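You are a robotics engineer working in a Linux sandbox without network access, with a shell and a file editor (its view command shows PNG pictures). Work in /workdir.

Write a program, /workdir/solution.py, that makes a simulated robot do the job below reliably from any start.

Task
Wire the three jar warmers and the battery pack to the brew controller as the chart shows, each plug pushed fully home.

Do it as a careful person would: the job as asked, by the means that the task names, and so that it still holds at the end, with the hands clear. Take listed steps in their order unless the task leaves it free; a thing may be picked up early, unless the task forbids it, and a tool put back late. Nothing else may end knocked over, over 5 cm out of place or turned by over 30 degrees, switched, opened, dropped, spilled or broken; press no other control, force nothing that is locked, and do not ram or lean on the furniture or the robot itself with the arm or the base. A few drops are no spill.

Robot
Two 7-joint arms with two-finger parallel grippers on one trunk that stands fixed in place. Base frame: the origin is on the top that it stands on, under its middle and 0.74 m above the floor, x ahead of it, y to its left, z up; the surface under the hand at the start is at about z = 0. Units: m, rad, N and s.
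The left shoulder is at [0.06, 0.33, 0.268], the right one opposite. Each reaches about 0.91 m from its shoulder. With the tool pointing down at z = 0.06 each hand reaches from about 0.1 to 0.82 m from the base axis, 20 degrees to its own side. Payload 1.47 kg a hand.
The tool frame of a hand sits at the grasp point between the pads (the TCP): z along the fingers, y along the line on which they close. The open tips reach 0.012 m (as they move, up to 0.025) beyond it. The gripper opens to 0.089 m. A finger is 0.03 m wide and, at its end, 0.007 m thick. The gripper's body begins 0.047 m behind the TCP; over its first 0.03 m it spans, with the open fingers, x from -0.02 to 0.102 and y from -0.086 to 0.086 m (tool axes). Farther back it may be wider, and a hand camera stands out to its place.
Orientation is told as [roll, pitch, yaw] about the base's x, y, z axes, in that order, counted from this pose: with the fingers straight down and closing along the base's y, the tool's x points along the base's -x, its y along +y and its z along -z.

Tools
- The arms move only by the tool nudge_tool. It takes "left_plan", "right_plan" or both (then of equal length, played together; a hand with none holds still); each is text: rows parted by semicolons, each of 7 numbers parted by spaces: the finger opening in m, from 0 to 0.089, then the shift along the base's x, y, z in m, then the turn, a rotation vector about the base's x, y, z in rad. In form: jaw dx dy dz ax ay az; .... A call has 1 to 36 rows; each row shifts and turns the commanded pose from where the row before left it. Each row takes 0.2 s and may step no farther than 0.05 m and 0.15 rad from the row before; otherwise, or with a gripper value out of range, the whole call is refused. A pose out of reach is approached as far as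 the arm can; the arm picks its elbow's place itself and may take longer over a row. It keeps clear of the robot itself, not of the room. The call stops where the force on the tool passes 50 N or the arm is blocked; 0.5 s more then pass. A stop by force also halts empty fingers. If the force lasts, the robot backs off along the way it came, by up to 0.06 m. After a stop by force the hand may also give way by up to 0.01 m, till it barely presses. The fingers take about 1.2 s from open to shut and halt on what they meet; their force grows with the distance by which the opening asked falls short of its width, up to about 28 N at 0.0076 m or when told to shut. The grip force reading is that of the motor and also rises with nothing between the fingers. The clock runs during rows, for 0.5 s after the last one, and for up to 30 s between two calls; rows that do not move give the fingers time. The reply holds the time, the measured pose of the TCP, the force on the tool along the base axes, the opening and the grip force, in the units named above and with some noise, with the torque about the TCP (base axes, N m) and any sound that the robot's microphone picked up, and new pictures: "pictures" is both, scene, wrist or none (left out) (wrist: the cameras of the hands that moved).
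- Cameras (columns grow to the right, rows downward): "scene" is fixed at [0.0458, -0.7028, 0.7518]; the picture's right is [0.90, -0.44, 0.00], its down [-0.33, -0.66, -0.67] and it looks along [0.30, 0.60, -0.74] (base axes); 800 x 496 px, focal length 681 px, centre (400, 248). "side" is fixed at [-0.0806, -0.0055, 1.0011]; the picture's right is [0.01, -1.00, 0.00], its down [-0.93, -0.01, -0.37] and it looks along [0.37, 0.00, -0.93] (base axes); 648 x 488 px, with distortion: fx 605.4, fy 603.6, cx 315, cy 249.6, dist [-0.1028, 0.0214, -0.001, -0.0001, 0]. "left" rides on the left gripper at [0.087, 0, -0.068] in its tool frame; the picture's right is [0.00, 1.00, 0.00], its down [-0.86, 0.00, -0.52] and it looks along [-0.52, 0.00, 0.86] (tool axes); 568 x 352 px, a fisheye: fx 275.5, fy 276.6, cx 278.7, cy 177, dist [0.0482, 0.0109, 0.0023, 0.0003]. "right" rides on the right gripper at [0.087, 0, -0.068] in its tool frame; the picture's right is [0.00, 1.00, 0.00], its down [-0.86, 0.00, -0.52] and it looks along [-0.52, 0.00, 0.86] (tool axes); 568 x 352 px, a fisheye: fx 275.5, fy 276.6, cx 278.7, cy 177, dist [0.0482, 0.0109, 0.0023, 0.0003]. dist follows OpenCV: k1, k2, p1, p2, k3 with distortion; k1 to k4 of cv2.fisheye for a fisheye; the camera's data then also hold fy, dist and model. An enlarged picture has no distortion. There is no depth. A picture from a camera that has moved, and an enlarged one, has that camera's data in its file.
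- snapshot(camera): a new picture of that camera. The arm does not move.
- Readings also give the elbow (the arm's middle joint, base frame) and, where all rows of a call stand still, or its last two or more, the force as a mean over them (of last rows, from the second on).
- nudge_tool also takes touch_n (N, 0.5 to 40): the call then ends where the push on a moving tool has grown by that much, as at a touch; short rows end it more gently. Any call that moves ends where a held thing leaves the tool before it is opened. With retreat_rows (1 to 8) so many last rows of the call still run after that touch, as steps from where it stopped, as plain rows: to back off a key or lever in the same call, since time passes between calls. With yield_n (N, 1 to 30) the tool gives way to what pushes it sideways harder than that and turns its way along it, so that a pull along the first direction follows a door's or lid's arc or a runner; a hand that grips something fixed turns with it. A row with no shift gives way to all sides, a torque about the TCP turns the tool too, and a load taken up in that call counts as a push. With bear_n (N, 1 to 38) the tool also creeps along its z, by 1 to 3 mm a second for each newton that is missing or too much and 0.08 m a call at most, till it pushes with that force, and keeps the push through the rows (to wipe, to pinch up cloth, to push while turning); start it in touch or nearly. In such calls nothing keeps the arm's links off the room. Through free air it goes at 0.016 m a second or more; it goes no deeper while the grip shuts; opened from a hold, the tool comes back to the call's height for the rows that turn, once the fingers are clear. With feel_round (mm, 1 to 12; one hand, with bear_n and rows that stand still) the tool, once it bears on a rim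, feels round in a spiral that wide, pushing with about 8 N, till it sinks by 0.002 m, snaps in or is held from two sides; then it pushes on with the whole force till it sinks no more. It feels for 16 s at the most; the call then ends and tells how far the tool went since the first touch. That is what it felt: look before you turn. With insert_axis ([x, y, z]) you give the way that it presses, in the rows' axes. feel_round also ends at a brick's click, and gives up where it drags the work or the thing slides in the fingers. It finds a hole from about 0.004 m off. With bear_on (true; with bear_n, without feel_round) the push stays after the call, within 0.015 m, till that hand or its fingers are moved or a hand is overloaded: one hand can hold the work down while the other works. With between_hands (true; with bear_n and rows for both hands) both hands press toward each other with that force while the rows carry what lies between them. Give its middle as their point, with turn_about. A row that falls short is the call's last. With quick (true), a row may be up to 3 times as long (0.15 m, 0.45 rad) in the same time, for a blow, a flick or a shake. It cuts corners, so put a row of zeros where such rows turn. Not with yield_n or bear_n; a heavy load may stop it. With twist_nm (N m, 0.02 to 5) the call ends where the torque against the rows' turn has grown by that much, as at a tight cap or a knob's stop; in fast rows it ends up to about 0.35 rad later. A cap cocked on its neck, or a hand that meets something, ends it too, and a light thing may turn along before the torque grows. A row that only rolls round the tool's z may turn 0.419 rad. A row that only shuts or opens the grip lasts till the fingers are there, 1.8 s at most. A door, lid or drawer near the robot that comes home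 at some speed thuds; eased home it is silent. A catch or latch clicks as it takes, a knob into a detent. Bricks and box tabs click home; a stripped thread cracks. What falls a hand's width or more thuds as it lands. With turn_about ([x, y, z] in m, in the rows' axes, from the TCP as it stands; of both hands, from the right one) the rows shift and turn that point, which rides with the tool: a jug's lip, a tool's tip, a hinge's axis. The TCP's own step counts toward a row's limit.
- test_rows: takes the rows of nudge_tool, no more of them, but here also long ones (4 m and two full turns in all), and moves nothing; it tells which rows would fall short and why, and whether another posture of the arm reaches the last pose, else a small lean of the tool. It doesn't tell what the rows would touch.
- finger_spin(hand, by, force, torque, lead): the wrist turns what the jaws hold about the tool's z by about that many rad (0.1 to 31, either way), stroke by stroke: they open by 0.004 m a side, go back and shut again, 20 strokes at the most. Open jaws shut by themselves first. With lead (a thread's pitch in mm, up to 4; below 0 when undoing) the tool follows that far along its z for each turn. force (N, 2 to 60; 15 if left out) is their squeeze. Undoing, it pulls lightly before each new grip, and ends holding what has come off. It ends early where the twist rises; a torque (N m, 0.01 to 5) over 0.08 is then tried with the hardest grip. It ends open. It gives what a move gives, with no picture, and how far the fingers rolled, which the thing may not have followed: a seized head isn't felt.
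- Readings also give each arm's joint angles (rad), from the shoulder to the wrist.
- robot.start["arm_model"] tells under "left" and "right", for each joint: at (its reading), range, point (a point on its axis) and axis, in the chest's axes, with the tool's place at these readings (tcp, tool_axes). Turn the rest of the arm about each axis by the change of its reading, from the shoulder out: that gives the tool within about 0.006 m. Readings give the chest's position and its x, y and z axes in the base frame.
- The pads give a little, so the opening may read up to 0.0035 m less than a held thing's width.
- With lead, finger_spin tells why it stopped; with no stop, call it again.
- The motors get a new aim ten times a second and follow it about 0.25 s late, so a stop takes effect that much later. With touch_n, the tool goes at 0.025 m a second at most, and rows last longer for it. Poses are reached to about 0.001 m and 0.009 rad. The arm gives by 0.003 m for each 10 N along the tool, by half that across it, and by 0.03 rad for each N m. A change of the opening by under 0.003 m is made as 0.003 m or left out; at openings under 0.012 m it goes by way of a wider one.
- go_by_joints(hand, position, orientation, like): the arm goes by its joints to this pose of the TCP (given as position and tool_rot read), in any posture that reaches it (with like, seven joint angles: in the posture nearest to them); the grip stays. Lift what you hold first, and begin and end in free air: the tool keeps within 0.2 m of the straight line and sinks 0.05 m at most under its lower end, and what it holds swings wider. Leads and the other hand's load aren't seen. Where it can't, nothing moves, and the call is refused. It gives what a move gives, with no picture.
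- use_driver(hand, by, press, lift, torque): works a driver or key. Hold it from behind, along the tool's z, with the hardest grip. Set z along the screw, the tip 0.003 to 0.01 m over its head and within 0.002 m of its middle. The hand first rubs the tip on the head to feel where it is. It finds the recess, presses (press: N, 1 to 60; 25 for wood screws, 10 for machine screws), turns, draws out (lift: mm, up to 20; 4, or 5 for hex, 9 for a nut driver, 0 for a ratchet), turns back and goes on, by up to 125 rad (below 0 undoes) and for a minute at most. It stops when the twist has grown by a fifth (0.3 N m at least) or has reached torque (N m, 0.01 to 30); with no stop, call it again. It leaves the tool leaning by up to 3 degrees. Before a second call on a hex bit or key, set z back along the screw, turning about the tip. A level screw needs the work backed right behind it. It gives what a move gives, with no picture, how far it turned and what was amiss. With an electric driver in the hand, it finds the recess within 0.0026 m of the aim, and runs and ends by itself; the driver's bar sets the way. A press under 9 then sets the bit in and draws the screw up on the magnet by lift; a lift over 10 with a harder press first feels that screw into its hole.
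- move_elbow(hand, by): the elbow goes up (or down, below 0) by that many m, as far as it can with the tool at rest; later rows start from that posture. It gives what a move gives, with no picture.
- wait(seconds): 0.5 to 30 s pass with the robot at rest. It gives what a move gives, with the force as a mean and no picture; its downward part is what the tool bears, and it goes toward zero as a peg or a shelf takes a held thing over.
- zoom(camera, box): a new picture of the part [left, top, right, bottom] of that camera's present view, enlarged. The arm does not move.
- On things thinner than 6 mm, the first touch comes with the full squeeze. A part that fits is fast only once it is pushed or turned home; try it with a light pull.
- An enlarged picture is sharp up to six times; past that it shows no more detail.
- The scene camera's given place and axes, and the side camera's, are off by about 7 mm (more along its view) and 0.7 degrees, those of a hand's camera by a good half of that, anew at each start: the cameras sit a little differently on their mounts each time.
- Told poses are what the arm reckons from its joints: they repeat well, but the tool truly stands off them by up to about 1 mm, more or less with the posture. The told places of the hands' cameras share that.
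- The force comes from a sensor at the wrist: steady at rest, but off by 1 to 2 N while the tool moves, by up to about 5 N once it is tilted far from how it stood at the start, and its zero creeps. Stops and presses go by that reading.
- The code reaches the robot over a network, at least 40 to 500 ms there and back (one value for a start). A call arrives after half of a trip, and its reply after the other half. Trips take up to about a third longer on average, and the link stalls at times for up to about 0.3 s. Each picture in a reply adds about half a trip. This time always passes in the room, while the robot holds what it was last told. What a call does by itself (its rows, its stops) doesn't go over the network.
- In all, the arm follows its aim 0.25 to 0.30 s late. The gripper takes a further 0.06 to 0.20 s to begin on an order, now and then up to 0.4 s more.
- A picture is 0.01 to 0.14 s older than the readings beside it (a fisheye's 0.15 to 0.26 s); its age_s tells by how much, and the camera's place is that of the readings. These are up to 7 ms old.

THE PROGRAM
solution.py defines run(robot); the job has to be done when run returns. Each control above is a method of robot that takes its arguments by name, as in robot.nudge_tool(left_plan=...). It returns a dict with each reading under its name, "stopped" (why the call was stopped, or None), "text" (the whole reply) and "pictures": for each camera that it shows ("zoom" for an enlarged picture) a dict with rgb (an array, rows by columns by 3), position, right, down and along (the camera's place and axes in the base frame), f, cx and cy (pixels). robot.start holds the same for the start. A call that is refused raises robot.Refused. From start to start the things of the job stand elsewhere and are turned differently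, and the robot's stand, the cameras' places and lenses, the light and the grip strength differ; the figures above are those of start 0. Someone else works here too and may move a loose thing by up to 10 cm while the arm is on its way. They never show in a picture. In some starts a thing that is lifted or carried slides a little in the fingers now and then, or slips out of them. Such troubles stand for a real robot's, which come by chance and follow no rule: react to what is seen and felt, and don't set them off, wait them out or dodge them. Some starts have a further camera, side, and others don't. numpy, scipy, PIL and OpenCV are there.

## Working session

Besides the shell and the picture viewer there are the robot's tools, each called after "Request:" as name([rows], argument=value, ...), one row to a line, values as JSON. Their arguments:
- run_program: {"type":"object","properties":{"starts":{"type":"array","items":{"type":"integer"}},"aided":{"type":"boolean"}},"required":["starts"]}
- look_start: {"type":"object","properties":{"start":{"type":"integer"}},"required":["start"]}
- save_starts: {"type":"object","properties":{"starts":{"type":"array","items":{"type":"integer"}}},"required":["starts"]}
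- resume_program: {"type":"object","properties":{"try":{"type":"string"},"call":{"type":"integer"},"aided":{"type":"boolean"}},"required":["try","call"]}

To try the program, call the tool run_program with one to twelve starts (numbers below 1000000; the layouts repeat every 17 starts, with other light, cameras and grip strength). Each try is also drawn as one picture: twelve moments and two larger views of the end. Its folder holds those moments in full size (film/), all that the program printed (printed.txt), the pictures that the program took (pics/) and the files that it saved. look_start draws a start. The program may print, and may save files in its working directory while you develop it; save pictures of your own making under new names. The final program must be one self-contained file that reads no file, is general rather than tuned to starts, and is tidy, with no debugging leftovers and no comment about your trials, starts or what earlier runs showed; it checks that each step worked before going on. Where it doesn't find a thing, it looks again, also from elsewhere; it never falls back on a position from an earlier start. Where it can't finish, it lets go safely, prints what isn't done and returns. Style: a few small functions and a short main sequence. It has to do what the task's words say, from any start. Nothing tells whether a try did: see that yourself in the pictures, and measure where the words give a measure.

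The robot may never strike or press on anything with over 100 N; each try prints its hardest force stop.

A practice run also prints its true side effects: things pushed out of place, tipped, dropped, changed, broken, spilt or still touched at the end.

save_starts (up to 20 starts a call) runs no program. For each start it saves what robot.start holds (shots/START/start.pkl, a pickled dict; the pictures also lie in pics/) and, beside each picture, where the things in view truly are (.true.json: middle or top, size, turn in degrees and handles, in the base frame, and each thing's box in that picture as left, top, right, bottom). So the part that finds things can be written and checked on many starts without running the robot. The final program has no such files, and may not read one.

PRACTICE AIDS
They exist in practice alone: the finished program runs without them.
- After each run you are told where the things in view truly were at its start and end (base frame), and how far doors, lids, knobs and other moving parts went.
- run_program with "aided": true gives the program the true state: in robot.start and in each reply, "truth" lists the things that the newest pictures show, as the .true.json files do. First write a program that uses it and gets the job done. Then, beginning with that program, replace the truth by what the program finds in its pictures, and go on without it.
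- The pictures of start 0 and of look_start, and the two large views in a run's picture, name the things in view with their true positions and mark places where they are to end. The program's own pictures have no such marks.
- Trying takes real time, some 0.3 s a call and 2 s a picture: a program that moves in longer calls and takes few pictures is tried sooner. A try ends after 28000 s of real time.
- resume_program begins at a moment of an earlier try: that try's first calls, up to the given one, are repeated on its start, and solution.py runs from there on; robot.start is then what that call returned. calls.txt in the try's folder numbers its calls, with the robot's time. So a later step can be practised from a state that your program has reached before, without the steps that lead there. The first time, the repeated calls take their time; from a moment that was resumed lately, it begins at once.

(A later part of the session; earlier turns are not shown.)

```bash
cd /workdir && cat src/b_calib.py src/c_devices.py src/d_chart.py src/e_plugs.py src/f_survey.py
```

```text
# ---------------------------------------------------------------- maps and calibration

class Patch:
    """A level rectangle of the room as a picture: up is the direction `facing`, as a reader sees it."""

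    def __init__(self, middle, facing, depth, width, step):
        self.step, self.shape = step, (int(depth / step), int(width / step))
        self.right, self.down = heading(facing - np.pi / 2) * step, -heading(facing) * step
        self.corner = middle - (self.right * (self.shape[1] - 1) + self.down * (self.shape[0] - 1)) / 2
        self.points = self.place(np.dstack(np.meshgrid(np.arange(self.shape[1]), np.arange(self.shape[0]))))

    def place(self, pixels):
        pixels = np.asarray(pixels, float)
        return self.corner + pixels[..., :1] * self.right + pixels[..., 1:] * self.down


def unhidden(view, points):
    """Which points are inside the picture and clear of the open fingers."""
    at = view.pixels(points)
    inside = ((at > 2) & (at < np.array(view.rgb.shape[1::-1]) - 3)).all(-1)
    across, down = np.moveaxis((at - view.centre) / view.focal, -1, 0)
    return inside & ((down < 0.15) | (np.abs(across) < 0.3))


def grey(rgb):
    return rgb.astype(np.float32).mean(-1)


def blur(image, sigma):
    return cv2.GaussianBlur(image.astype(np.float32), (0, 0), sigma)


def coloured(rgb, colour):
    """How much each pixel is of a lead's colour or of the table's: above 0 where it is."""
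    red, green, blue = np.moveaxis(blur(rgb, 0.7) + 8, -1, 0)
    cool, ruddy = (blue - red) / (blue + red), (red - green) / (red + green)
    tests = dict(red=(ruddy - (green - blue) / (green + blue) - 0.125,), blue=(cool - 0.08,),
                 white=(cool + 0.135, 0.12 - cool, 0.3 * np.log(blue / 115)),
                 wood=(-0.15 - cool, 0.25 - ruddy, 0.3 * np.log(red / 50)))
    return np.min(tests[colour], 0)


def balance(views):
    """The gain that gives the table top its usual colour in a camera's views."""
    points = Patch(np.array([0.2, 0, 0]), 0, 0.4, 0.9, 0.01).points
    return np.array(PAINT["wood"]) / np.median(np.vstack([view.sample(points)[unhidden(view, points)] for view in views]), 0)


def meet(origins, rays, weights=None):
    """The point nearest to rays (..., view, 3) and each ray's miss, as an angle."""
    across = np.eye(3) - rays[..., :, None] * rays[..., None, :]
    if weights is not None:
        across = across * weights[..., None, None]
    point = np.linalg.solve(across.sum(-3) + 1e-9 * np.eye(3), (across @ origins[..., None]).sum(-3))[..., 0]
    return point, (across @ unit(point[..., None, :] - origins)[..., None])[..., 0]


def peak(scores):
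    """The highest score and its place (column, row), to a fraction of a pixel."""
    row, column = np.array(np.unravel_index(scores[1:-1, 1:-1].argmax(), np.array(scores.shape) - 2)) + 1
    lines = scores[row, column - 1:column + 2], scores[row - 1:row + 2, column]
    shift = [np.clip((a - c) / min(2 * (a - 2 * b + c), -1e-9), -0.5, 0.5) for a, b, c in lines]
    return scores[row, column], np.array([column, row]) + shift


def track_corners(views, half=9, reach=18):
    """Pixels (corner, view, 2) of corners followed through the views, NaN where not found."""
    patch = Patch(np.array([0.29, -0.04, 0.025]), 0, 0.42, 0.8, 0.0008)
    maps = [blur(np.sqrt(grey(view.sample(patch.points))), 0.8) for view in views]
    tracks, wide = [], half + reach
    for source, origin in zip(maps, views):
        mask = cv2.erode(unhidden(origin, patch.points).astype(np.uint8), np.ones((2 * wide + 1,) * 2), borderValue=0)
        for x, y in cv2.goodFeaturesToTrack(source, 70, 0.03, 12, mask=mask, blockSize=9)[:, 0].astype(int):
            mark = source[y - half:y + half + 1, x - half:x + half + 1]
            found = np.full((len(views), 2), np.nan)
            for k, view in enumerate(views):
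                area = maps[k][y - wide:y + wide + 1, x - wide:x + wide + 1]
                score, at = peak(cv2.matchTemplate(area, mark, cv2.TM_CCOEFF_NORMED))
                point = patch.place(at + [x - reach, y - reach])
                if score > 0.88 and unhidden(view, point):
                    found[k] = view.pixels(point)
            if np.isfinite(found[:, 0]).sum() >= 3:
                tracks.append(found)
    return np.array(tracks)


def fit_mounts(views, owners):
    """How each hand's camera sits off its told place, from things seen in many views."""
    tracks = track_corners(views)
    seen = np.isfinite(tracks[..., 0]).astype(float)
    local = np.stack([view.rays(np.nan_to_num(tracks[:, k])) @ view.axes for k, view in enumerate(views)], 1)
    axes, origins = np.array([view.axes for view in views]), np.array([view.origin for view in views])

    def misses(mounts):
        each = mounts.reshape(-1, 6)[owners]
        rays = np.einsum("vij,nvj->nvi", axes @ turn(each[:, :3]), local)
        return meet(origins + np.einsum("vij,vj->vi", axes, each[:, 3:]), rays, seen)[1]

    mounts = np.zeros(12)
    for tolerance in (0.006, 0.003, 0.002):
        mounts = least_squares(lambda m: np.append(misses(m)[seen > 0], m * 0.05), mounts,
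                               loss="cauchy", f_scale=tolerance / 3, x_scale=0.005).x
        for _ in range(3):
            miss = np.linalg.norm(misses(mounts), axis=2)
            seen[(miss > tolerance) & (miss == miss.max(1, keepdims=True))] = 0
        seen[seen.sum(1) < 3] = 0
    if min(seen[:, owners == k].sum() for k in (0, 1)) < 100:
        raise Trouble("too few marks were seen to calibrate the hand cameras")
    return mounts.reshape(-1, 6)


# ---------------------------------------------------------------- devices

PAINT = dict(wood=(150, 120, 86), case=(55, 62, 58), red=(190, 75, 65), blue=(85, 115, 190),
             white=(190, 190, 180), text=(125, 130, 125))
RINGS = dict(red=(7.3, 7.3), blue=(5.3, 5.3), white=(14.0, 6.5))


@dataclass
class Face:
    """A device's top in mm, x to the right and y to the back: boxes (paint, x, y, width, depth), sockets."""
    height: float
    boxes: tuple
    sockets: dict


CONTROLLER = Face(0.032, (("case", 21, 21.6, 246, 58), ("red", -51, 0, 94, 12), ("blue", 51, 0, 94, 12),
                          ("white", 123, 0, 37.5, 12)),
                  {("red", 1): (-83, 35.2), ("red", 2): (-51, 35.2), ("red", 3): (-19, 35.2),
                   ("blue", 1): (19, 35.2), ("blue", 2): (51, 35.2), ("blue", 3): (83, 35.2),
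                   ("white", 0): (123, 35.2)})
WARMER = Face(0.028, (("case", 0, 7.5, 88, 54), ("red", -22, 0, 38, 9.5), ("blue", 22, 0, 38, 9.5),
                      ("text", 0, -12.7, 56, 11.5)), {("red", 0): (-22, 16.7), ("blue", 0): (22, 16.7)})
BATTERY = Face(0.034, (("case", 30, 16.5, 106, 52), ("white", 0, 0, 41, 13), ("text", 50, 27, 58, 6)),
               {("white", 0): (0, 23.8)})


@dataclass
class Device:
    face: Face
    origin: np.ndarray
    facing: float
    sockets: dict = None

    def spot(self, right, back):
        return self.origin + (heading(self.facing - np.pi / 2) * right + heading(self.facing) * back) / 1000

    def outside(self, points, box):
        """How far points lie outside one of the face's boxes, in mm."""
        offset = (points - self.spot(*box[1:3])) * 1000
        return np.maximum(abs(offset @ heading(self.facing - np.pi / 2)) - box[3] / 2,
                          abs(offset @ heading(self.facing)) - box[4] / 2)


def composite(views, points):
    """One map from many views: at each point a colour of middling brightness, so that glare drops out."""
    maps = np.array([view.sample(points) for view in views], np.float32)
    bright = np.where([unhidden(view, points) for view in views], maps.sum(-1), np.inf)
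    rank = (np.isfinite(bright).sum(0) * 0.4).astype(int)
    choice = np.take_along_axis(np.argsort(bright, 0), rank[None], 0)
    return np.take_along_axis(maps, choice[..., None], 0)[0]


def tints(rgb):
    """Colour apart from brightness, which counts for little."""
    red, green, blue = np.moveaxis(rgb.astype(np.float32) + 10, -1, 0)
    total = red + green + blue
    return np.dstack([(red - blue) / total, (red - green) / total, 0.07 * np.log(total)])


def likeness(image, face, facing, step):
    """For each pixel of a map, how well the face fits with the middle of its case there."""
    device, case = Device(face, np.zeros(3), facing), face.boxes[0]
    points = Patch(device.spot(*case[1:3]), 0, case[4] / 1000 + 0.02, case[3] / 1000 + 0.016, step).points
    model = np.full(points.shape, PAINT["wood"], np.float32)
    for box in face.boxes:
        model[device.outside(points, box) < 0] = PAINT[box[0]]
    rows, columns = np.array(model.shape[:2]) // 2
    padded = cv2.copyMakeBorder(image, rows, rows, columns, columns, cv2.BORDER_REPLICATE)
    return cv2.matchTemplate(tints(padded), tints(model), cv2.TM_CCOEFF_NORMED)[:image.shape[0], :image.shape[1]]


def locate_socket(views, guess, facing, colour):
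    """The middle of a socket: its light ring is sought in each view and the lines of sight meet."""
    half = np.array(RINGS[colour]) / 2
    model = Patch(np.zeros(3), 0, (half[1] + 2.5) / 500, (half[0] + 2.5) / 500, 0.00025)
    across, back = abs(model.points[..., 1]) * 1000, abs(model.points[..., 0]) * 1000
    off = np.maximum(across - half[0], back - half[1]) if colour == "white" else np.hypot(across, back) - half[0]
    ring = (np.exp(-(off / 0.7) ** 2) - 0.25 * (off < 0)).astype(np.float32)
    patch = Patch(guess, facing, model.shape[0] * model.step + 0.017, model.shape[1] * model.step + 0.017, model.step)
    sights = []
    for view in views:
        score, at = peak(cv2.matchTemplate(grey(view.sample(patch.points)), ring, cv2.TM_CCOEFF_NORMED))
        if score > 0.55 and unhidden(view, guess):
            sights.append((view.origin, unit(patch.place(at + (np.array(ring.shape[::-1]) - 1) / 2) - view.origin)))
    while len(sights) >= 3:
        point, miss = meet(*map(np.array, zip(*sights)))
        miss = np.linalg.norm(miss, axis=1)
        if miss.max() < 0.003 and abs(point[2] - guess[2]) < 0.006:
            return point
        del sights[miss.argmax()]
    raise Trouble(f"a {colour} socket was not seen clearly")


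def find_devices(views):
    """The controller, the battery pack and the three warmers, with their sockets."""
    patch = Patch(np.array([0.33, -0.05, 0.031]), 0, 0.42, 0.86, 0.0015)
    image, free = composite(views, patch.points), np.ones(patch.shape, bool)
    facings, devices = np.radians(np.arange(-12, 13, 1.5)), []
    for face, count in ((CONTROLLER, 1), (BATTERY, 1), (WARMER, 3)):
        scores = np.array([likeness(image, face, facing, patch.step) for facing in facings])
        for _ in range(count):
            k, row, column = np.unravel_index((scores * free).argmax(), scores.shape)
            device = Device(face, np.append(patch.points[row, column, :2], face.height), facings[k])
            device.origin = device.spot(*-np.array(face.boxes[0][1:3]))
            free &= device.outside(patch.points, face.boxes[0]) > 35
            device.sockets = {key: locate_socket(views, device.spot(*at), device.facing, key[0])
                              for key, at in face.sockets.items()}
            device.origin += np.mean([device.sockets[key] - device.spot(*at) for key, at in face.sockets.items()], 0)
            devices.append(device)
    return devices


# ---------------------------------------------------------------- chart

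def words(ink, gap):
    """The words of a line of print (ink from 0 to 1), left to right, each cut to its outline."""
    columns = np.flatnonzero(ink.max(0) > 0.5)
    found = []
    for run in np.split(columns, np.flatnonzero(np.diff(columns) > gap) + 1) if len(columns) else ():
        word = ink[:, run[0]:run[-1] + 1]
        rows = np.flatnonzero(word.max(1) > 0.5)
        found.append(word[rows[0]:rows[-1] + 1])
    return found


def resemblance(word, views, device, right, back, height):
    """How well a word matches what is printed, height mm tall, at a spot on a device."""
    rows = 24
    columns = rows * word.shape[1] / word.shape[0]
    step = height / 1000 / rows
    points = Patch(device.spot(right, back), device.facing, (rows + 16) * step, (1.15 * columns + 24) * step, step).points
    models = [blur(np.pad(cv2.resize(word, (int(columns * stretch), rows)), ((0, 0), (4, 4))), 0.8)
              for stretch in np.arange(0.85, 1.16, 0.03)]
    maps = [blur(grey(view.sample(points)), 0.8) for view in views]
    return max(cv2.matchTemplate(image, model, cv2.TM_CCOEFF_NORMED).max() for image in maps for model in models)


def chart_rows(rgb, colour):
    """For each lead of a colour drawn on the chart: the name to its left and the number to its right."""
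    _, labels, stats, _ = cv2.connectedComponentsWithStats((coloured(rgb, colour) > 0).astype(np.uint8))
    rows = []
    for k in np.flatnonzero(stats[1:, cv2.CC_STAT_WIDTH] > 50) + 1:
        y, x = np.nonzero(labels == k)
        slope, length = np.polyfit(x, y, 1)[0], np.ptp(x)
        level = y - slope * (x - x.mean())
        if not (4 < length / np.ptp(level) < 11 and np.mean(abs(x - x.mean()) > 0.31 * length) > 0.5):
            continue
        along, down = np.meshgrid(np.arange(-2.4, 1.8, 0.004) * length, np.arange(-0.08, 0.08, 0.004) * length)
        line = cv2.remap(grey(rgb), np.float32(x.mean() + along), np.float32(level.mean() + slope * along + down), 2)
        ink = np.clip(1.4 * (1 - line / np.percentile(line, 80)), 0, 1)
        left, right = words(ink[:, along[0] < -0.55 * length], 9), words(ink[:, along[0] > 0.55 * length], 9)
        if min(len(left), len(right)) >= 2:
            rows.append((left[-2], right[1]))
    return rows


def pair_off(words_read, views, spots):
    """For each word the index of the spot where it is printed, if all fit clearly."""
    table = np.array([[resemblance(word, views, *spot) for spot in spots] for word in words_read])
    if len(table) != len(spots) or len(set(table.argmax(1))) < len(spots) or table.max(1).min() < 0.75:
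        raise Trouble("the chart could not be read")
    return table.argmax(1)


def read_chart(view, views, controller, warmers):
    """The wires that the chart asks for: (colour, warmer, number of the controller's socket)."""
    names = [(warmer, 0, -12.5, 11.5) for warmer in warmers]
    wires = []
    for colour in ("red", "blue"):
        digits = [(controller, CONTROLLER.sockets[colour, n][0], 14.5, 13) for n in (1, 2, 3)]
        rows = chart_rows(np.ascontiguousarray(view.rgb[::-1, ::-1]), colour)
        wires += [(colour, warmers[k], n + 1) for k, n in zip(pair_off([row[0] for row in rows], views, names),
                                                             pair_off([row[1] for row in rows], views, digits))]
    return wires


# ---------------------------------------------------------------- plugs

BODY = dict(red=(0.013, 0.013, 0.028), blue=(0.013, 0.013, 0.028), white=(0.018, 0.011, 0.027))
ROUNDING = 0.0025
ON_TABLE = np.array([0.01, 0.0003, 0.01, 0.01, 0.3, 0.01])
PIN = dict(red=0.009, blue=0.014, white=0.009)
EDGES = np.array([np.roll([a, b, t], k + 1) for k in range(3) for a in (-1, 1) for b in (-1, 1)
                  for t in np.linspace(-0.99, 0.99, 9 if k == 2 else 4)])


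@dataclass
class Plug:
    """A plug: the middle of its body's front, and its axes (across, through, toward the tip) as columns."""
    colour: str
    front: np.ndarray
    axes: np.ndarray

    def along(self, distance):
        return self.front + self.axes[:, 2] * distance

    def moved(self, change):
        """Shifted and turned about its middle, in its own axes."""
        axes = self.axes @ turn(change[3:])
        return Plug(self.colour, self.along(-0.014) + self.axes @ change[:3] + axes[:, 2] * 0.014, axes)

    def quarters(self):
        """For a plug in a tool's frame: 0 if the fingers are on its sides, 1 if on its faces."""
        return int(abs(self.axes[1, 1]) > 0.7)

    def carried(self, position, axes):
        """From a tool's frame into the base frame."""
        return Plug(self.colour, position + axes @ self.front, axes @ self.axes)

    def outline(self, view):
        """Pixels along the body's edges, and which of them lie on its outline, clear of cable and pin."""
        half = np.array(BODY[self.colour]) / 2
        local = EDGES * (half - ROUNDING) - UP * half[2]
        sight = (view.origin - self.front) @ self.axes - local
        rim = ((sight * EDGES > 0) & (abs(EDGES) == 1)).sum(1) == 1
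        aside = abs((local * unit(np.cross(sight, UP))).sum(1))
        rim &= (EDGES[:, 2] > -1) | (aside > 0.0035)
        rim &= (EDGES[:, 2] < 1) | (aside > (0.006 if self.colour == "white" else 0.0025))
        return view.pixels(self.front + local @ self.axes.T), rim


def disc(size):
    return cv2.getStructuringElement(cv2.MORPH_ELLIPSE, (size, size))


def edge_distance(view, shape):
    """For each pixel, how far it lies outside the parts where shape is above 0, as an angle."""
    mask = np.uint8(cv2.resize(shape, None, fx=2, fy=2) > 0)
    outside, inside = (cv2.distanceTransform(m, cv2.DIST_L2, 5) for m in (1 - mask, mask))
    return cv2.resize(outside - inside + mask - 0.5, shape.shape[::-1], interpolation=cv2.INTER_AREA) / 2 / view.focal[0]


def fit_plug(views, shapes, guess, doubt, rolls=(0,)):
    """The plug pose whose outline fits the shapes in the views, and the share of the outline that does.

    doubt tells how far the guess may be off along and about each of its axes."""
    fields = [edge_distance(view, shape) * np.linalg.norm(guess.front - view.origin) for view, shape in zip(views, shapes)]

    def misses(change):
        found = []
        for view, field in zip(views, fields):
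            at, rim = guess.moved(change).outline(view)
            found.append(np.where(rim, map_coordinates(field, at.T[::-1], float, order=1, mode="nearest") + ROUNDING, np.nan))
        return np.concatenate(found)

    def residuals(change, scale):
        miss = np.nan_to_num(misses(change)) / scale
        return np.append(np.sign(miss) * np.sqrt(np.log1p(miss ** 2)), change / doubt)

    fits = []
    for roll in rolls:
        change = np.array([0, 0, 0, 0, 0, roll], float)
        for scale in (0.003, 0.0012, 0.0005):
            result = least_squares(residuals, change, x_scale=[0.001] * 3 + [0.06] * 3, args=(scale,), max_nfev=25)
            change = result.x
        fits.append((result.cost, tuple(change)))
    change = np.array(min(fits)[1])
    miss = misses(change)
    return guess.moved(change), np.mean(abs(miss[np.isfinite(miss)]) < 0.0009)


def lying_plugs(view, colour, devices):
    """The plugs of a colour that lie on the table, each with whether its lead lies uncovered."""
    patch = Patch(np.array([0.33, view.origin[1], 0.007]), 0, 0.72, 0.7, 0.001)
    rgb, seen = view.sample(patch.points), unhidden(view, patch.points)
    for device in devices:
        lifted = patch.points + (view.origin - patch.points) * (device.origin[2] - 0.007) / (view.origin[2] - 0.007)
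        seen &= device.outside(lifted, device.face.boxes[0]) > 2
    mask, wood = np.uint8((coloured(rgb, colour) > 0) & seen), coloured(rgb, "wood") > 0
    leads = cv2.connectedComponents(mask)[1]
    count, blobs = cv2.connectedComponents(cv2.morphologyEx(mask, cv2.MORPH_OPEN, disc(9)))
    found = []
    for k in range(1, count):
        blob = np.uint8(blobs == k)
        middle, size, angle = cv2.minAreaRect(cv2.findNonZero(blob))
        around = cv2.dilate(blob, disc(19)) > cv2.dilate(blob, disc(5))
        if not (9 < min(size) < 28 and 21 < max(size) < 55 and wood[around].mean() > 0.45):
            continue
        middle, way = patch.place(middle), heading(-np.radians(angle) - np.pi / 2 * (size[0] > size[1]))
        lead = leads[blob > 0][0]
        offsets = patch.points[leads == lead] - middle
        cable = offsets[(np.linalg.norm(offsets, axis=1) < 0.05) & (abs(offsets @ np.cross(UP, way)) < 0.012)] @ way
        way *= -np.sign(np.sum(cable[abs(cable) > 0.022]) or 1)
        front = middle * [1, 1, 0] + way * 0.013 + UP * BODY[colour][1] / 2
        guess = Plug(colour, front, np.column_stack([np.cross(UP, way), UP, way]))
        plug, fit = fit_plug([view], [coloured(view.rgb, colour)], guess, ON_TABLE)
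        if fit > 0.6:
            found.append((plug, lead))
    return [(plug, sum(other == lead for _, other in found) == 2) for plug, lead in found]


# ---------------------------------------------------------------- survey

# Camera place, point looked at and yaw for the left hand; the right hand's are their mirror images.
SURVEY = (((0.44, 0.15, 0.40), (0.28, 0.15, 0), np.pi), ((0.31, 0.17, 0.36), (0.31, 0.0, 0), np.pi / 2),
          ((0.33, 0.12, 0.45), (0.33, 0.16, 0), np.pi / 2), ((0.27, 0.15, 0.27), (0.27, 0.08, 0), np.pi / 2),
          ((0.13, 0.14, 0.37), (0.32, 0.14, 0), 0), ((0.15, 0.14, 0.22), (0.31, 0.14, 0), 0))


def survey(hands, middle):
    """Look at the table from all sides of a line y = middle and calibrate the hand cameras."""
    views = []
    for eye, target, yaw in SURVEY:
        move([(hand, *camera_over(*np.array([eye, target]) * [1, hand.side, 1] + [0, middle, 0], yaw * hand.side), 0.089)
              for hand in hands])
        views += [hand.look() for hand in hands]
    views = [View(view.picture) for view in views]
    owners = np.arange(len(views)) % 2
    for k, (hand, mount) in enumerate(zip(hands, fit_mounts(views, owners))):
        hand.mount, hand.gain = mount, balance(views[k::2])
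    return [View(view.picture, hands[k].mount, hands[k].gain) for view, k in zip(views, owners)]


def study_chart(hands, views, controller, warmers):
    """Read the chart behind the warmers, from other places if need be."""
    hand, middle = hands[0], np.mean([warmer.origin for warmer in warmers], 0)
    hands[1].rest()
    for back, aside in ((0.09, 0), (0.12, -0.07), (0.12, 0.07), (0.16, 0), (0.05, 0)):
        hand.go(*camera_over(middle + [-back, aside, 0.3], middle + [0.24, aside, 0.15], 0))
        try:
            return read_chart(hand.look(), views, controller, warmers)
        except Trouble as trouble:
            print(trouble)
    raise Trouble("the chart could not be read")
```

```bash
cd /workdir && cat dev/mk.sh dev/state.py dev/dbg.py dev/e6.py dev/e10.py dev/dry.py dev/fake.py dev/lg.py dev/off.py dev/mont.py
```

```text
#!/bin/bash
# usage: dev/mk.sh main.py [nodebug]
cd /workdir
cat src/[a-y]*.py $1 > solution.py; [ -z "$2" ] && cat dev/state.py >> solution.py
[ -z "$2" ] && cat dev/dbg.py >> solution.py
python -m py_compile solution.py && wc -l solution.py


# ======== dev state helpers
def restore(robot, folder):
    S=_pk.load(open(f'/workdir/runs/{folder}/survey.pkl','rb'))
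    if 'left' not in robot.start.get('pictures',{}) or 'right' not in robot.start['pictures']:
        robot.start=dict(robot.wait(seconds=0.5)); robot.start['pictures']={n:robot.snapshot(camera=n)['pictures'][n] for n in ('left','right')}
    hands=[Hand(robot,'left'),Hand(robot,'right')]
    for h,m,g in zip(hands,S['mounts'],S['gains']): h.mount,h.gain=m,g
    ds=[Device(f,*d) for f,d in zip((CONTROLLER,BATTERY,WARMER,WARMER,WARMER),S['devices'])]
    return hands,ds,S
def keep(name,obj): _pk.dump(obj,open(name+'.pkl','wb'))
def truth(robot,colour):
    return [(t['centre'],t.get('yaw'),t.get('tilt')) for t in getattr(robot,'truth',[]) if t['name']==colour+' plug' and t['centre'][2]>0.012]


# ======== development wrapper (not part of the final program)
import pickle as _pk, time as _time
_out=open('log.txt','w',buffering=1)
def print(*a,**k): _out.write(' '.join(str(x) for x in a)+'\n')
class _Log:
    def __init__(s, robot):
        s._r=robot; s.start=robot.start; s.Refused=robot.Refused; s.n=0; s.t=0; s.last=robot.start
    def __getattr__(s, name):
        fn=getattr(s._r,name)
        def call(**kw):
            s.n+=1; t0=_time.time()
            rep=fn(**kw)
            if 't' in rep: s.t=rep['t']; s.last=rep
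            if name in('zoom','snapshot'): print(f'  [{s.n}] {name} {kw.get("camera")}'); 
            elif 'left_position' in rep:
                o={k:v for k,v in kw.items() if not k.endswith('_plan')}
                txt=''
                for h in('left','right'):
                    if h+'_plan' in kw or kw.get('hand')==h:
                        txt+=f" {h[0].upper()} p{rep[h+'_position']} r{rep[h+'_tool_rot']} f{rep[h+'_contact_force']} w{rep[h+'_gripper_width']}/{rep[h+'_finger_force']} q{[round(v,2) for v in rep[h+'_joint angles']]}"
                extra=[l for l in rep['text'].split('\n') if not l.startswith(('stops so','t:','left_','right_','chest','left joints','right joints'))]
                print(f'  [{s.n}] t={s.t} {name}{txt} {o or ""} {extra or ""}')
            else: print(f'  [{s.n}] {name}: {rep["text"][:400]}')
            if 'truth' in rep: s.truth=rep['truth']
            return rep
        return call
_run=run
def run(robot):
    np.set_printoptions(precision=4,suppress=True,linewidth=200)
    try: return _run(_Log(robot))
    except Exception:
        import traceback; print(traceback.format_exc()); raise
def run(robot):
    hands=[Hand(robot,'left'),Hand(robot,'right')]
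    move([(h,np.append(h.position[:2],0.37),None,None) for h in hands])
    for h in hands[::-1]: h.rest()
    views=survey(hands,-0.07)
    controller,battery,*warmers=find_devices(views)
    wires=study_chart(hands,views,controller,warmers)
    hands[0].rest()
    print([(c,round(w.origin[1],3),n) for c,w,n in wires])
    _pk.dump(dict(mounts=[h.mount for h in hands],gains=[h.gain for h in hands],
        devices=[(d.origin,d.facing,d.sockets) for d in (controller,battery,*warmers)]),open('survey.pkl','wb'))
    for x in (0.2,0.42):
        move([(h,*camera_over(np.array([x,0.30*h.side,0.5]),[x,0.36*h.side,0],h.side*np.pi/2),None) for h in hands])
        for h in hands: h.look()
    for h in hands: h.rest()
def run(robot):
    hands=[Hand(robot,'left'),Hand(robot,'right')]
    move([(h,np.append(h.position[:2],0.37),None,None) for h in hands])
    for h in hands[::-1]: h.rest()
    views=survey(hands,-0.07)
    ds=find_devices(views)
    for h in hands: h.rest()
    keep('survey',dict(mounts=[h.mount for h in hands],gains=[h.gain for h in hands],devices=[(d.origin,d.facing,d.sockets) for d in ds]))
    C,P=hands; colour='white'
    eye=np.array([ds[1].origin[0]+0.1,ds[1].origin[1]-0.05,0.4])
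    P.go(*camera_over(eye,eye*[1,1,0],P.side*np.pi/2),0.089)
    L=lying_plugs(P.look(),colour,ds); print([(p.front,u) for p,u in L])
    plug=max(L,key=lambda pu:pu[0].front[0])[0]
    tilt=0.26
    (pos,ang),held=pick_pose(P,plug,tilt)
    P.go(*camera_over(plug.along(-0.03)*[1,1,0]+UP*0.26,plug.along(-0.03),ang[2]))
    L=lying_plugs(P.look(),colour,ds); print([(p.front,u) for p,u in L])
    plug=min(L,key=lambda pu:np.linalg.norm(pu[0].front-plug.front))[0]
    pick(P,plug,tilt)
    P.go(P.position*[1,1,0]+UP*0.56,seconds=5)
    P.go(*holding(P,0.07),seconds=4.2)
    global hanging_plug
    def hanging_plug(*a): raise Trouble('stop')
    try: catch(C,P)
    except Trouble: pass
from two import *
import two as T2
from fake import layout,LAY
import builtins
VERB=len(sys.argv)>1 and 'v' in sys.argv[1]
def dub(a,da,b,db):
    # cord length needed between two plug rears with exit directions
    best=9
    for k in (0.02,0.035,0.05):
        t=np.linspace(0,1,30)[:,None]; P=[a,a+da*k*1.5,b+db*k*1.5,b]
        c=(1-t)**3*P[0]+3*t*(1-t)**2*P[1]+3*t*t*(1-t)*P[2]+t**3*P[3]
        if k==0.035: best=np.linalg.norm(np.diff(c,axis=0),axis=1).sum()
    return best
class Bot:
    def __init__(s):
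        s.q={};s.p={};s.R={};s.w={1:.089,-1:.089};s.hands=[];s.posts=None;s.anchor=None;s.t=0;s.worst={}
        for d in(1,-1): s.place(d,np.array([.33,.3*d,.36]),attitude(UP*d*np.pi/2),np.array([0.1,-0.7,0,2.3,0,1.55,-1.45]))
        pc=pic('/workdir/shots/0/pics/000_left'); s.start=s.rep()|dict(pictures=dict(left=pc,right=pc))
    def place(s,d,p,R,q):
        s.p[d],s.R[d]=p,R; s.q[d],ok=KIN[d].ik(p,R,q); return ok
    def rep(s):
        r=dict(stopped=None,text='snap')
        for d,n in((1,'left'),(-1,'right')):
            r|={n+'_position':s.p[d],n+'_tool_rot':Rotation.from_matrix(s.R[d]@TOOL_DOWN).as_euler('xyz'),n+'_gripper_width':s.w[d],n+'_contact_force':[0,0,0]}
        return r
    def go_by_joints(s,hand,position,orientation,like):
        s.place(1 if hand=='left' else -1,np.array(position),attitude(orientation),np.array(like,float)); return s.rep()
    def wait(s,seconds): s.t+=seconds; return s.rep()
    def snapshot(s,camera): pass
    def test_rows(s,**k): return dict(text='')
    def nudge_tool(s,**k):
        import inspect
        fr=[f for f in inspect.stack() if f.function not in('nudge_tool','move','go','grip')][0]; name=f'{fr.function}:{fr.lineno}'
        rows={d:np.array([[float(x) for x in r.split()] for r in k[n+'_plan'].split(';')]) for d,n in((1,'left'),(-1,'right')) if n+'_plan' in k}
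        N=len(next(iter(rows.values()))); s.t+=N*.2+.8; gap=(9,);bad=set();cord=0;room=9;sing=9
        for i in range(N):
            for d,r in rows.items():
                s.w[d]=max(r[i,0],0.013)
                if np.linalg.norm(r[i,1:4])>.05 or np.linalg.norm(r[i,4:])>.15: bad.add('row')
                if not s.place(d,s.p[d]+r[i,1:4],turn(r[i,4:])@s.R[d],s.q[d]): bad.add(d)
                pp,_,P,A=KIN[d].fk(s.q[d]); sing=min(sing,np.linalg.svd(np.r_[np.cross(A,pp-P).T,0.3*A.T],compute_uv=False)[-1])
                if d in bad: bad|={'j%d'%(j+1) for j in range(7) if min(abs(s.q[d][j]-KIN[d].lim[j]))<0.01}
            if i%2 and i<N-1: continue
            a,b=spheres(1,s.q[1],s.w[1]),spheres(-1,s.q[-1],s.w[-1])
            D=np.linalg.norm(a[:,None,:3]-b[None,:,:3],axis=2)-a[:,None,3]-b[None,:,3]; x,y=np.unravel_index(D.argmin(),D.shape)
            gap=min(gap,(round(float(D.min()),3),NM[int(a[x,4])],NM[int(b[y,4])]))
            ends=[h.held.carried(s.p[h.side],s.R[h.side]) for h in s.hands if h.held]+([s.anchor] if s.anchor else [])
            if len(ends)==2: cord=max(cord,dub(ends[0].along(-.037),-ends[0].axes[:,2],ends[1].along(-.037),-ends[1].axes[:,2]))
            for d in rows: room=min(room,clearance((s.p[d],Rotation.from_matrix(s.R[d]@TOOL_DOWN).as_euler('xyz')),s.posts))
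        flag=gap[0]<0.03 or bad or cord>0.295 or room<0.006 or sing<0.04
        if (flag or VERB) and not getattr(s,'mute',0): builtins.print('    ',name,'gap',gap,'cord %.3f room %.3f sv %.3f'%(cord,room,sing),bad or '')
        return s.rep()
def print(*a): pass
def note_grip(*a): pass
def note_catch(*a): pass
import off
G=off.__dict__
Hand.look=lambda *a,**k:None
def _grip(h,held): h.go(jaw=0); h.held=held
Hand.grip=_grip
G.update(print=print,note_grip=note_grip,note_catch=note_catch,changed=lambda *a:None)
def hp(views,shapes,colour,near):
    holder=[h for h in bot.hands if h.held][0]; yaw=holder.angles[2]+np.pi/2*holder.held.quarters()
    return Plug(colour,HANG+[0.01,0,0.005],turn(UP*yaw)@TOOL_DOWN@turn(UP*np.pi/2)),1
G['hanging_plug']=hp
def fpick(room,colour):
    h=room.hands[1 if colour=='white' else PK]; plug=Plug(colour,np.array([.36,.22*h.side+room.middle,.007]),np.column_stack([[h.side,0,0],UP,[0,-h.side,0]]))
    (p,a),held=pick_pose(h,plug,0.45); h.go(p*[1,1,0]+UP*0.5,a,0); h.held=held; return h
G['pick']=fpick
_ph=G['press_home']
def ph(hand,step):
    hand.go(*upright(hand.held,step.socket,step.yaw)); pl=hand.held.carried(hand.position,attitude(hand.angles)); hand.held=None
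    bot.anchor=None if bot.anchor else pl; bot.posts=bot.posts
    hand.go(hand.position - heading(step.yaw) * 0.015 + UP * 0.05, seconds=1.2)
G['press_home']=ph
for X0,Y0 in [LAY[int(c)] for c in sys.argv[1] if c.isdigit()]:
    bot=Bot(); hands=[Hand(bot,'left'),Hand(bot,'right')]; bot.hands=hands
    ds,wires=layout(X0,Y0); room=Room(hands,ds); bot.posts=room.posts; rank=planner(hands,wires,room.posts); done=frozenset()
    builtins.print('LAYOUT',X0,Y0); PK=0
    while rank(done):
        c,w,how=rank(done)[0]; builtins.print('  ',w.name,[(s.hand.name[0],round(np.degrees(s.yaw)),int(s.socket is w.sockets[1])) for s in how],'pick',PK,round(bot.t))
        for h in hands: h.rest()
        if 'q' in sys.argv[1]:
            a,b=how
            for st in how: st.hand.held=plugging_grip(w.colour,st.quarters)
            _nt=VERB; bot.mute=True; b.hand.go(*holding(b.hand,HANG-UP*0.03)); a.hand.go(HANG+[-.01,0,.05],[0,-LEAN,a.yaw*(abs(a.yaw)>1)]); bot.mute=False
            plug_first(a,b.hand); plug_second(b)
        else: connect(room,w,how)
        pass; done|={w}; PK=1-PK
from off import *
class FH:
    def __init__(s,side): s.side=side; s.name='left' if side==1 else 'right'
def layout(X0,Y0):
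    o=np.array([X0,Y0,0.]); ds=[]
    for f,d in ((CONTROLLER,(0,0)),(BATTERY,(0,-.258)),(WARMER,(.1145,.097)),(WARMER,(.1145,-.021)),(WARMER,(.1145,-.139))):
        D=Device(f,o+[*d,f.height],0.); D.sockets={k:D.spot(*a) for k,a in f.sockets.items()}; ds.append(D)
    wires=[Wire(f'{"LMR"[k]}-{c}{n}',c,(ds[2+k].sockets[c,0],ds[0].sockets[c,n]),0.) for k,n in enumerate((2,1,3)) for c in('red','blue')]
    wires.append(Wire('power','white',(ds[0].sockets['white',0],ds[1].sockets['white',0]),0.))
    return ds,wires
LAY=[(.184,-.029),(.234,-.029),(.284,-.029),(.234,.021),(.184,-.129),(.284,-.079)]
if __name__=='__main__':
    for X0,Y0 in LAY:
        ds,wires=layout(X0,Y0); t=time.time()
        P=fixed_posts(ds[2:]); rank=planner([FH(1),FH(-1)],wires,P); done=frozenset()
        print(X0,Y0,len(P),round(rank(done)[0][0],2),round(time.time()-t,1))
        while rank(done):
            c,w,how=rank(done)[0]; st=P+[post(s,.009,s[2]+.05) for x in done for s in x.sockets]
            print('  ',w.name,[(s.hand.name[0],round(np.degrees(s.yaw)),round(1000*clearance(upright(plugging_grip(w.colour),s.socket,s.yaw),st+[post(how[0].socket,.009,.08)][:e]))) for e,s in enumerate(how)],end=''); done|={w}
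        print()
import sys,re
run=sys.argv[1]; a=int(sys.argv[2]) if len(sys.argv)>2 else 0; b=int(sys.argv[3]) if len(sys.argv)>3 else 9999
n=0
for l in open(f'/workdir/runs/{run}/log.txt'):
    m=re.match(r'  \[(\d+)\]',l)
    if m: n=int(m[1])
    if not a<=n<=b or re.search(r'\] (zoom|snapshot|test_rows: every)',l): continue
    l=re.sub(r"'stops so far[^']*',? ?",'',l); l=re.sub(r"\{'hand'.*?\}",'',l)
    l=re.sub(r' q\[.*?\]','',l); l=re.sub(r'(?<![0-9])0\.','.',l.replace('nudge_tool ','')).replace(', ',',').replace('the commanded pose is now the measured one','')
    print(l.rstrip()[:330])
import sys,glob,json,os,time,pickle
sys.path.insert(0,'/workdir/dev')
from mont import mont
for f in sorted(glob.glob('/workdir/src/*.py')): exec(compile(open(f).read(),f,'exec'))
np.set_printoptions(precision=4,suppress=True,linewidth=200)
def pic(f):
    f=f.replace('.png','').replace('.json','')
    d=json.load(open(f+'.json')); d={k:(np.array(v) if isinstance(v,list) else v) for k,v in d.items()}
    d['rgb']=cv2.imread(f+'.png')[:,:,::-1].copy(); return d
def zooms(run): return [pic(f) for f in sorted(glob.glob(f'/workdir/runs/{run}*/pics/*_zoom.png'))]
def show(ims,cols,h=None,names=None,rgb=True):
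    ims=[(np.clip(i,0,255).astype(np.uint8) if i.dtype!=bool else i.astype(np.uint8)*255) for i in ims]
    ims=[(np.dstack([i]*3) if i.ndim==2 else i[:,:,::-1]).copy() for i in ims]
    cv2.imwrite('/workdir/dev/v/m.jpg',mont(ims,cols,h,names),[1,90])
def draw(view,plug,im=None,col=(255,255,0),k=1):
    im=np.clip(view.rgb,0,255).astype(np.uint8) if im is None else im
    at,rim=plug.outline(view)
    for p in at[rim]: cv2.circle(im,tuple(np.round((p+0.5)*k-0.5).astype(int).tolist()),1,col,-1)
    a,b=[tuple(np.round((view.pixels(plug.along(d))+0.5)*k-0.5).astype(int).tolist()) for d in (0,PIN[plug.colour])]
    cv2.line(im,a,b,(0,255,0),1); return im
def crop(view,plug,size=0.07,out=280):
    c=view.pixels(plug.along(-0.012)); h=size/2*view.focal[0]/np.linalg.norm(plug.front-view.origin); k=out/2/h
    im=cv2.warpAffine(np.clip(view.rgb,0,255).astype(np.uint8),np.array([[k,0,out/2-k*c[0]],[0,k,out/2-k*c[1]]]),(out,out),flags=cv2.INTER_CUBIC)
    at,rim=plug.outline(view)
    T=lambda p: tuple(np.round((p-c)*k+out/2).astype(int).tolist())
    for p in at[rim]: cv2.circle(im,T(p),1,(255,255,0),-1)
    cv2.line(im,T(view.pixels(plug.front)),T(view.pixels(plug.along(PIN[plug.colour]))),(0,255,0),1)
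    return im

def run7(s):
    own=np.array([0,1,0,0,0,0,1,1,0,1,0,1]); M=pickle.load(open('/workdir/dev/mounts7.pkl','rb'))[s]
    z=zooms(f'007_start{s}')
    va=[View(p,M[o]) for p,o in zip(z,own)]
    G=[balance([v for i,v in enumerate(va) if own[i]==h and i not in(4,5)]) for h in (0,1)]
    return [View(p,M[o],G[o]) for p,o in zip(z,own)],G
def run9(s,name='009'):
    S=pickle.load(open(f'/workdir/runs/{name}_start{s}/survey.pkl','rb')); z=zooms(f'{name}_start{s}')
    own=[0,1]*6+[0]*(len(z)-16)+[0,1,0,1]
    ds=[Device(f,*d) for f,d in zip((CONTROLLER,BATTERY,WARMER,WARMER,WARMER),S['devices'])]
    return [View(p,S['mounts'][o],S['gains'][o]) for p,o in zip(z,own)],ds,S
import sys,cv2,numpy as np
def mont(ims,cols,h=None,names=None):
    out=[]
    for i,im in enumerate(ims):
        if h: im=cv2.resize(im,(int(im.shape[1]*h/im.shape[0]),h),interpolation=cv2.INTER_AREA if h<im.shape[0] else cv2.INTER_CUBIC)
        im=im.copy()
        if names: cv2.putText(im,str(names[i]),(4,16),0,0.5,(0,255,255),1)
        out.append(im)
    H=max(i.shape[0] for i in out); W=max(i.shape[1] for i in out)
    rows=(len(out)+cols-1)//cols
    m=np.zeros((H*rows,W*cols,3),np.uint8)
    for i,im in enumerate(out):
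        if im.ndim==2: im=np.dstack([im]*3)
        m[i//cols*H:i//cols*H+im.shape[0],i%cols*W:i%cols*W+im.shape[1]]=im
    return m
if __name__=='__main__':
    cols=int(sys.argv[1]); h=int(sys.argv[2]); fs=sys.argv[3:]
    cv2.imwrite('/workdir/dev/v/m.jpg',mont([cv2.imread(f) for f in fs],cols,h or None,[f.split('/')[-1][:-4] for f in fs]),[1,90])
```

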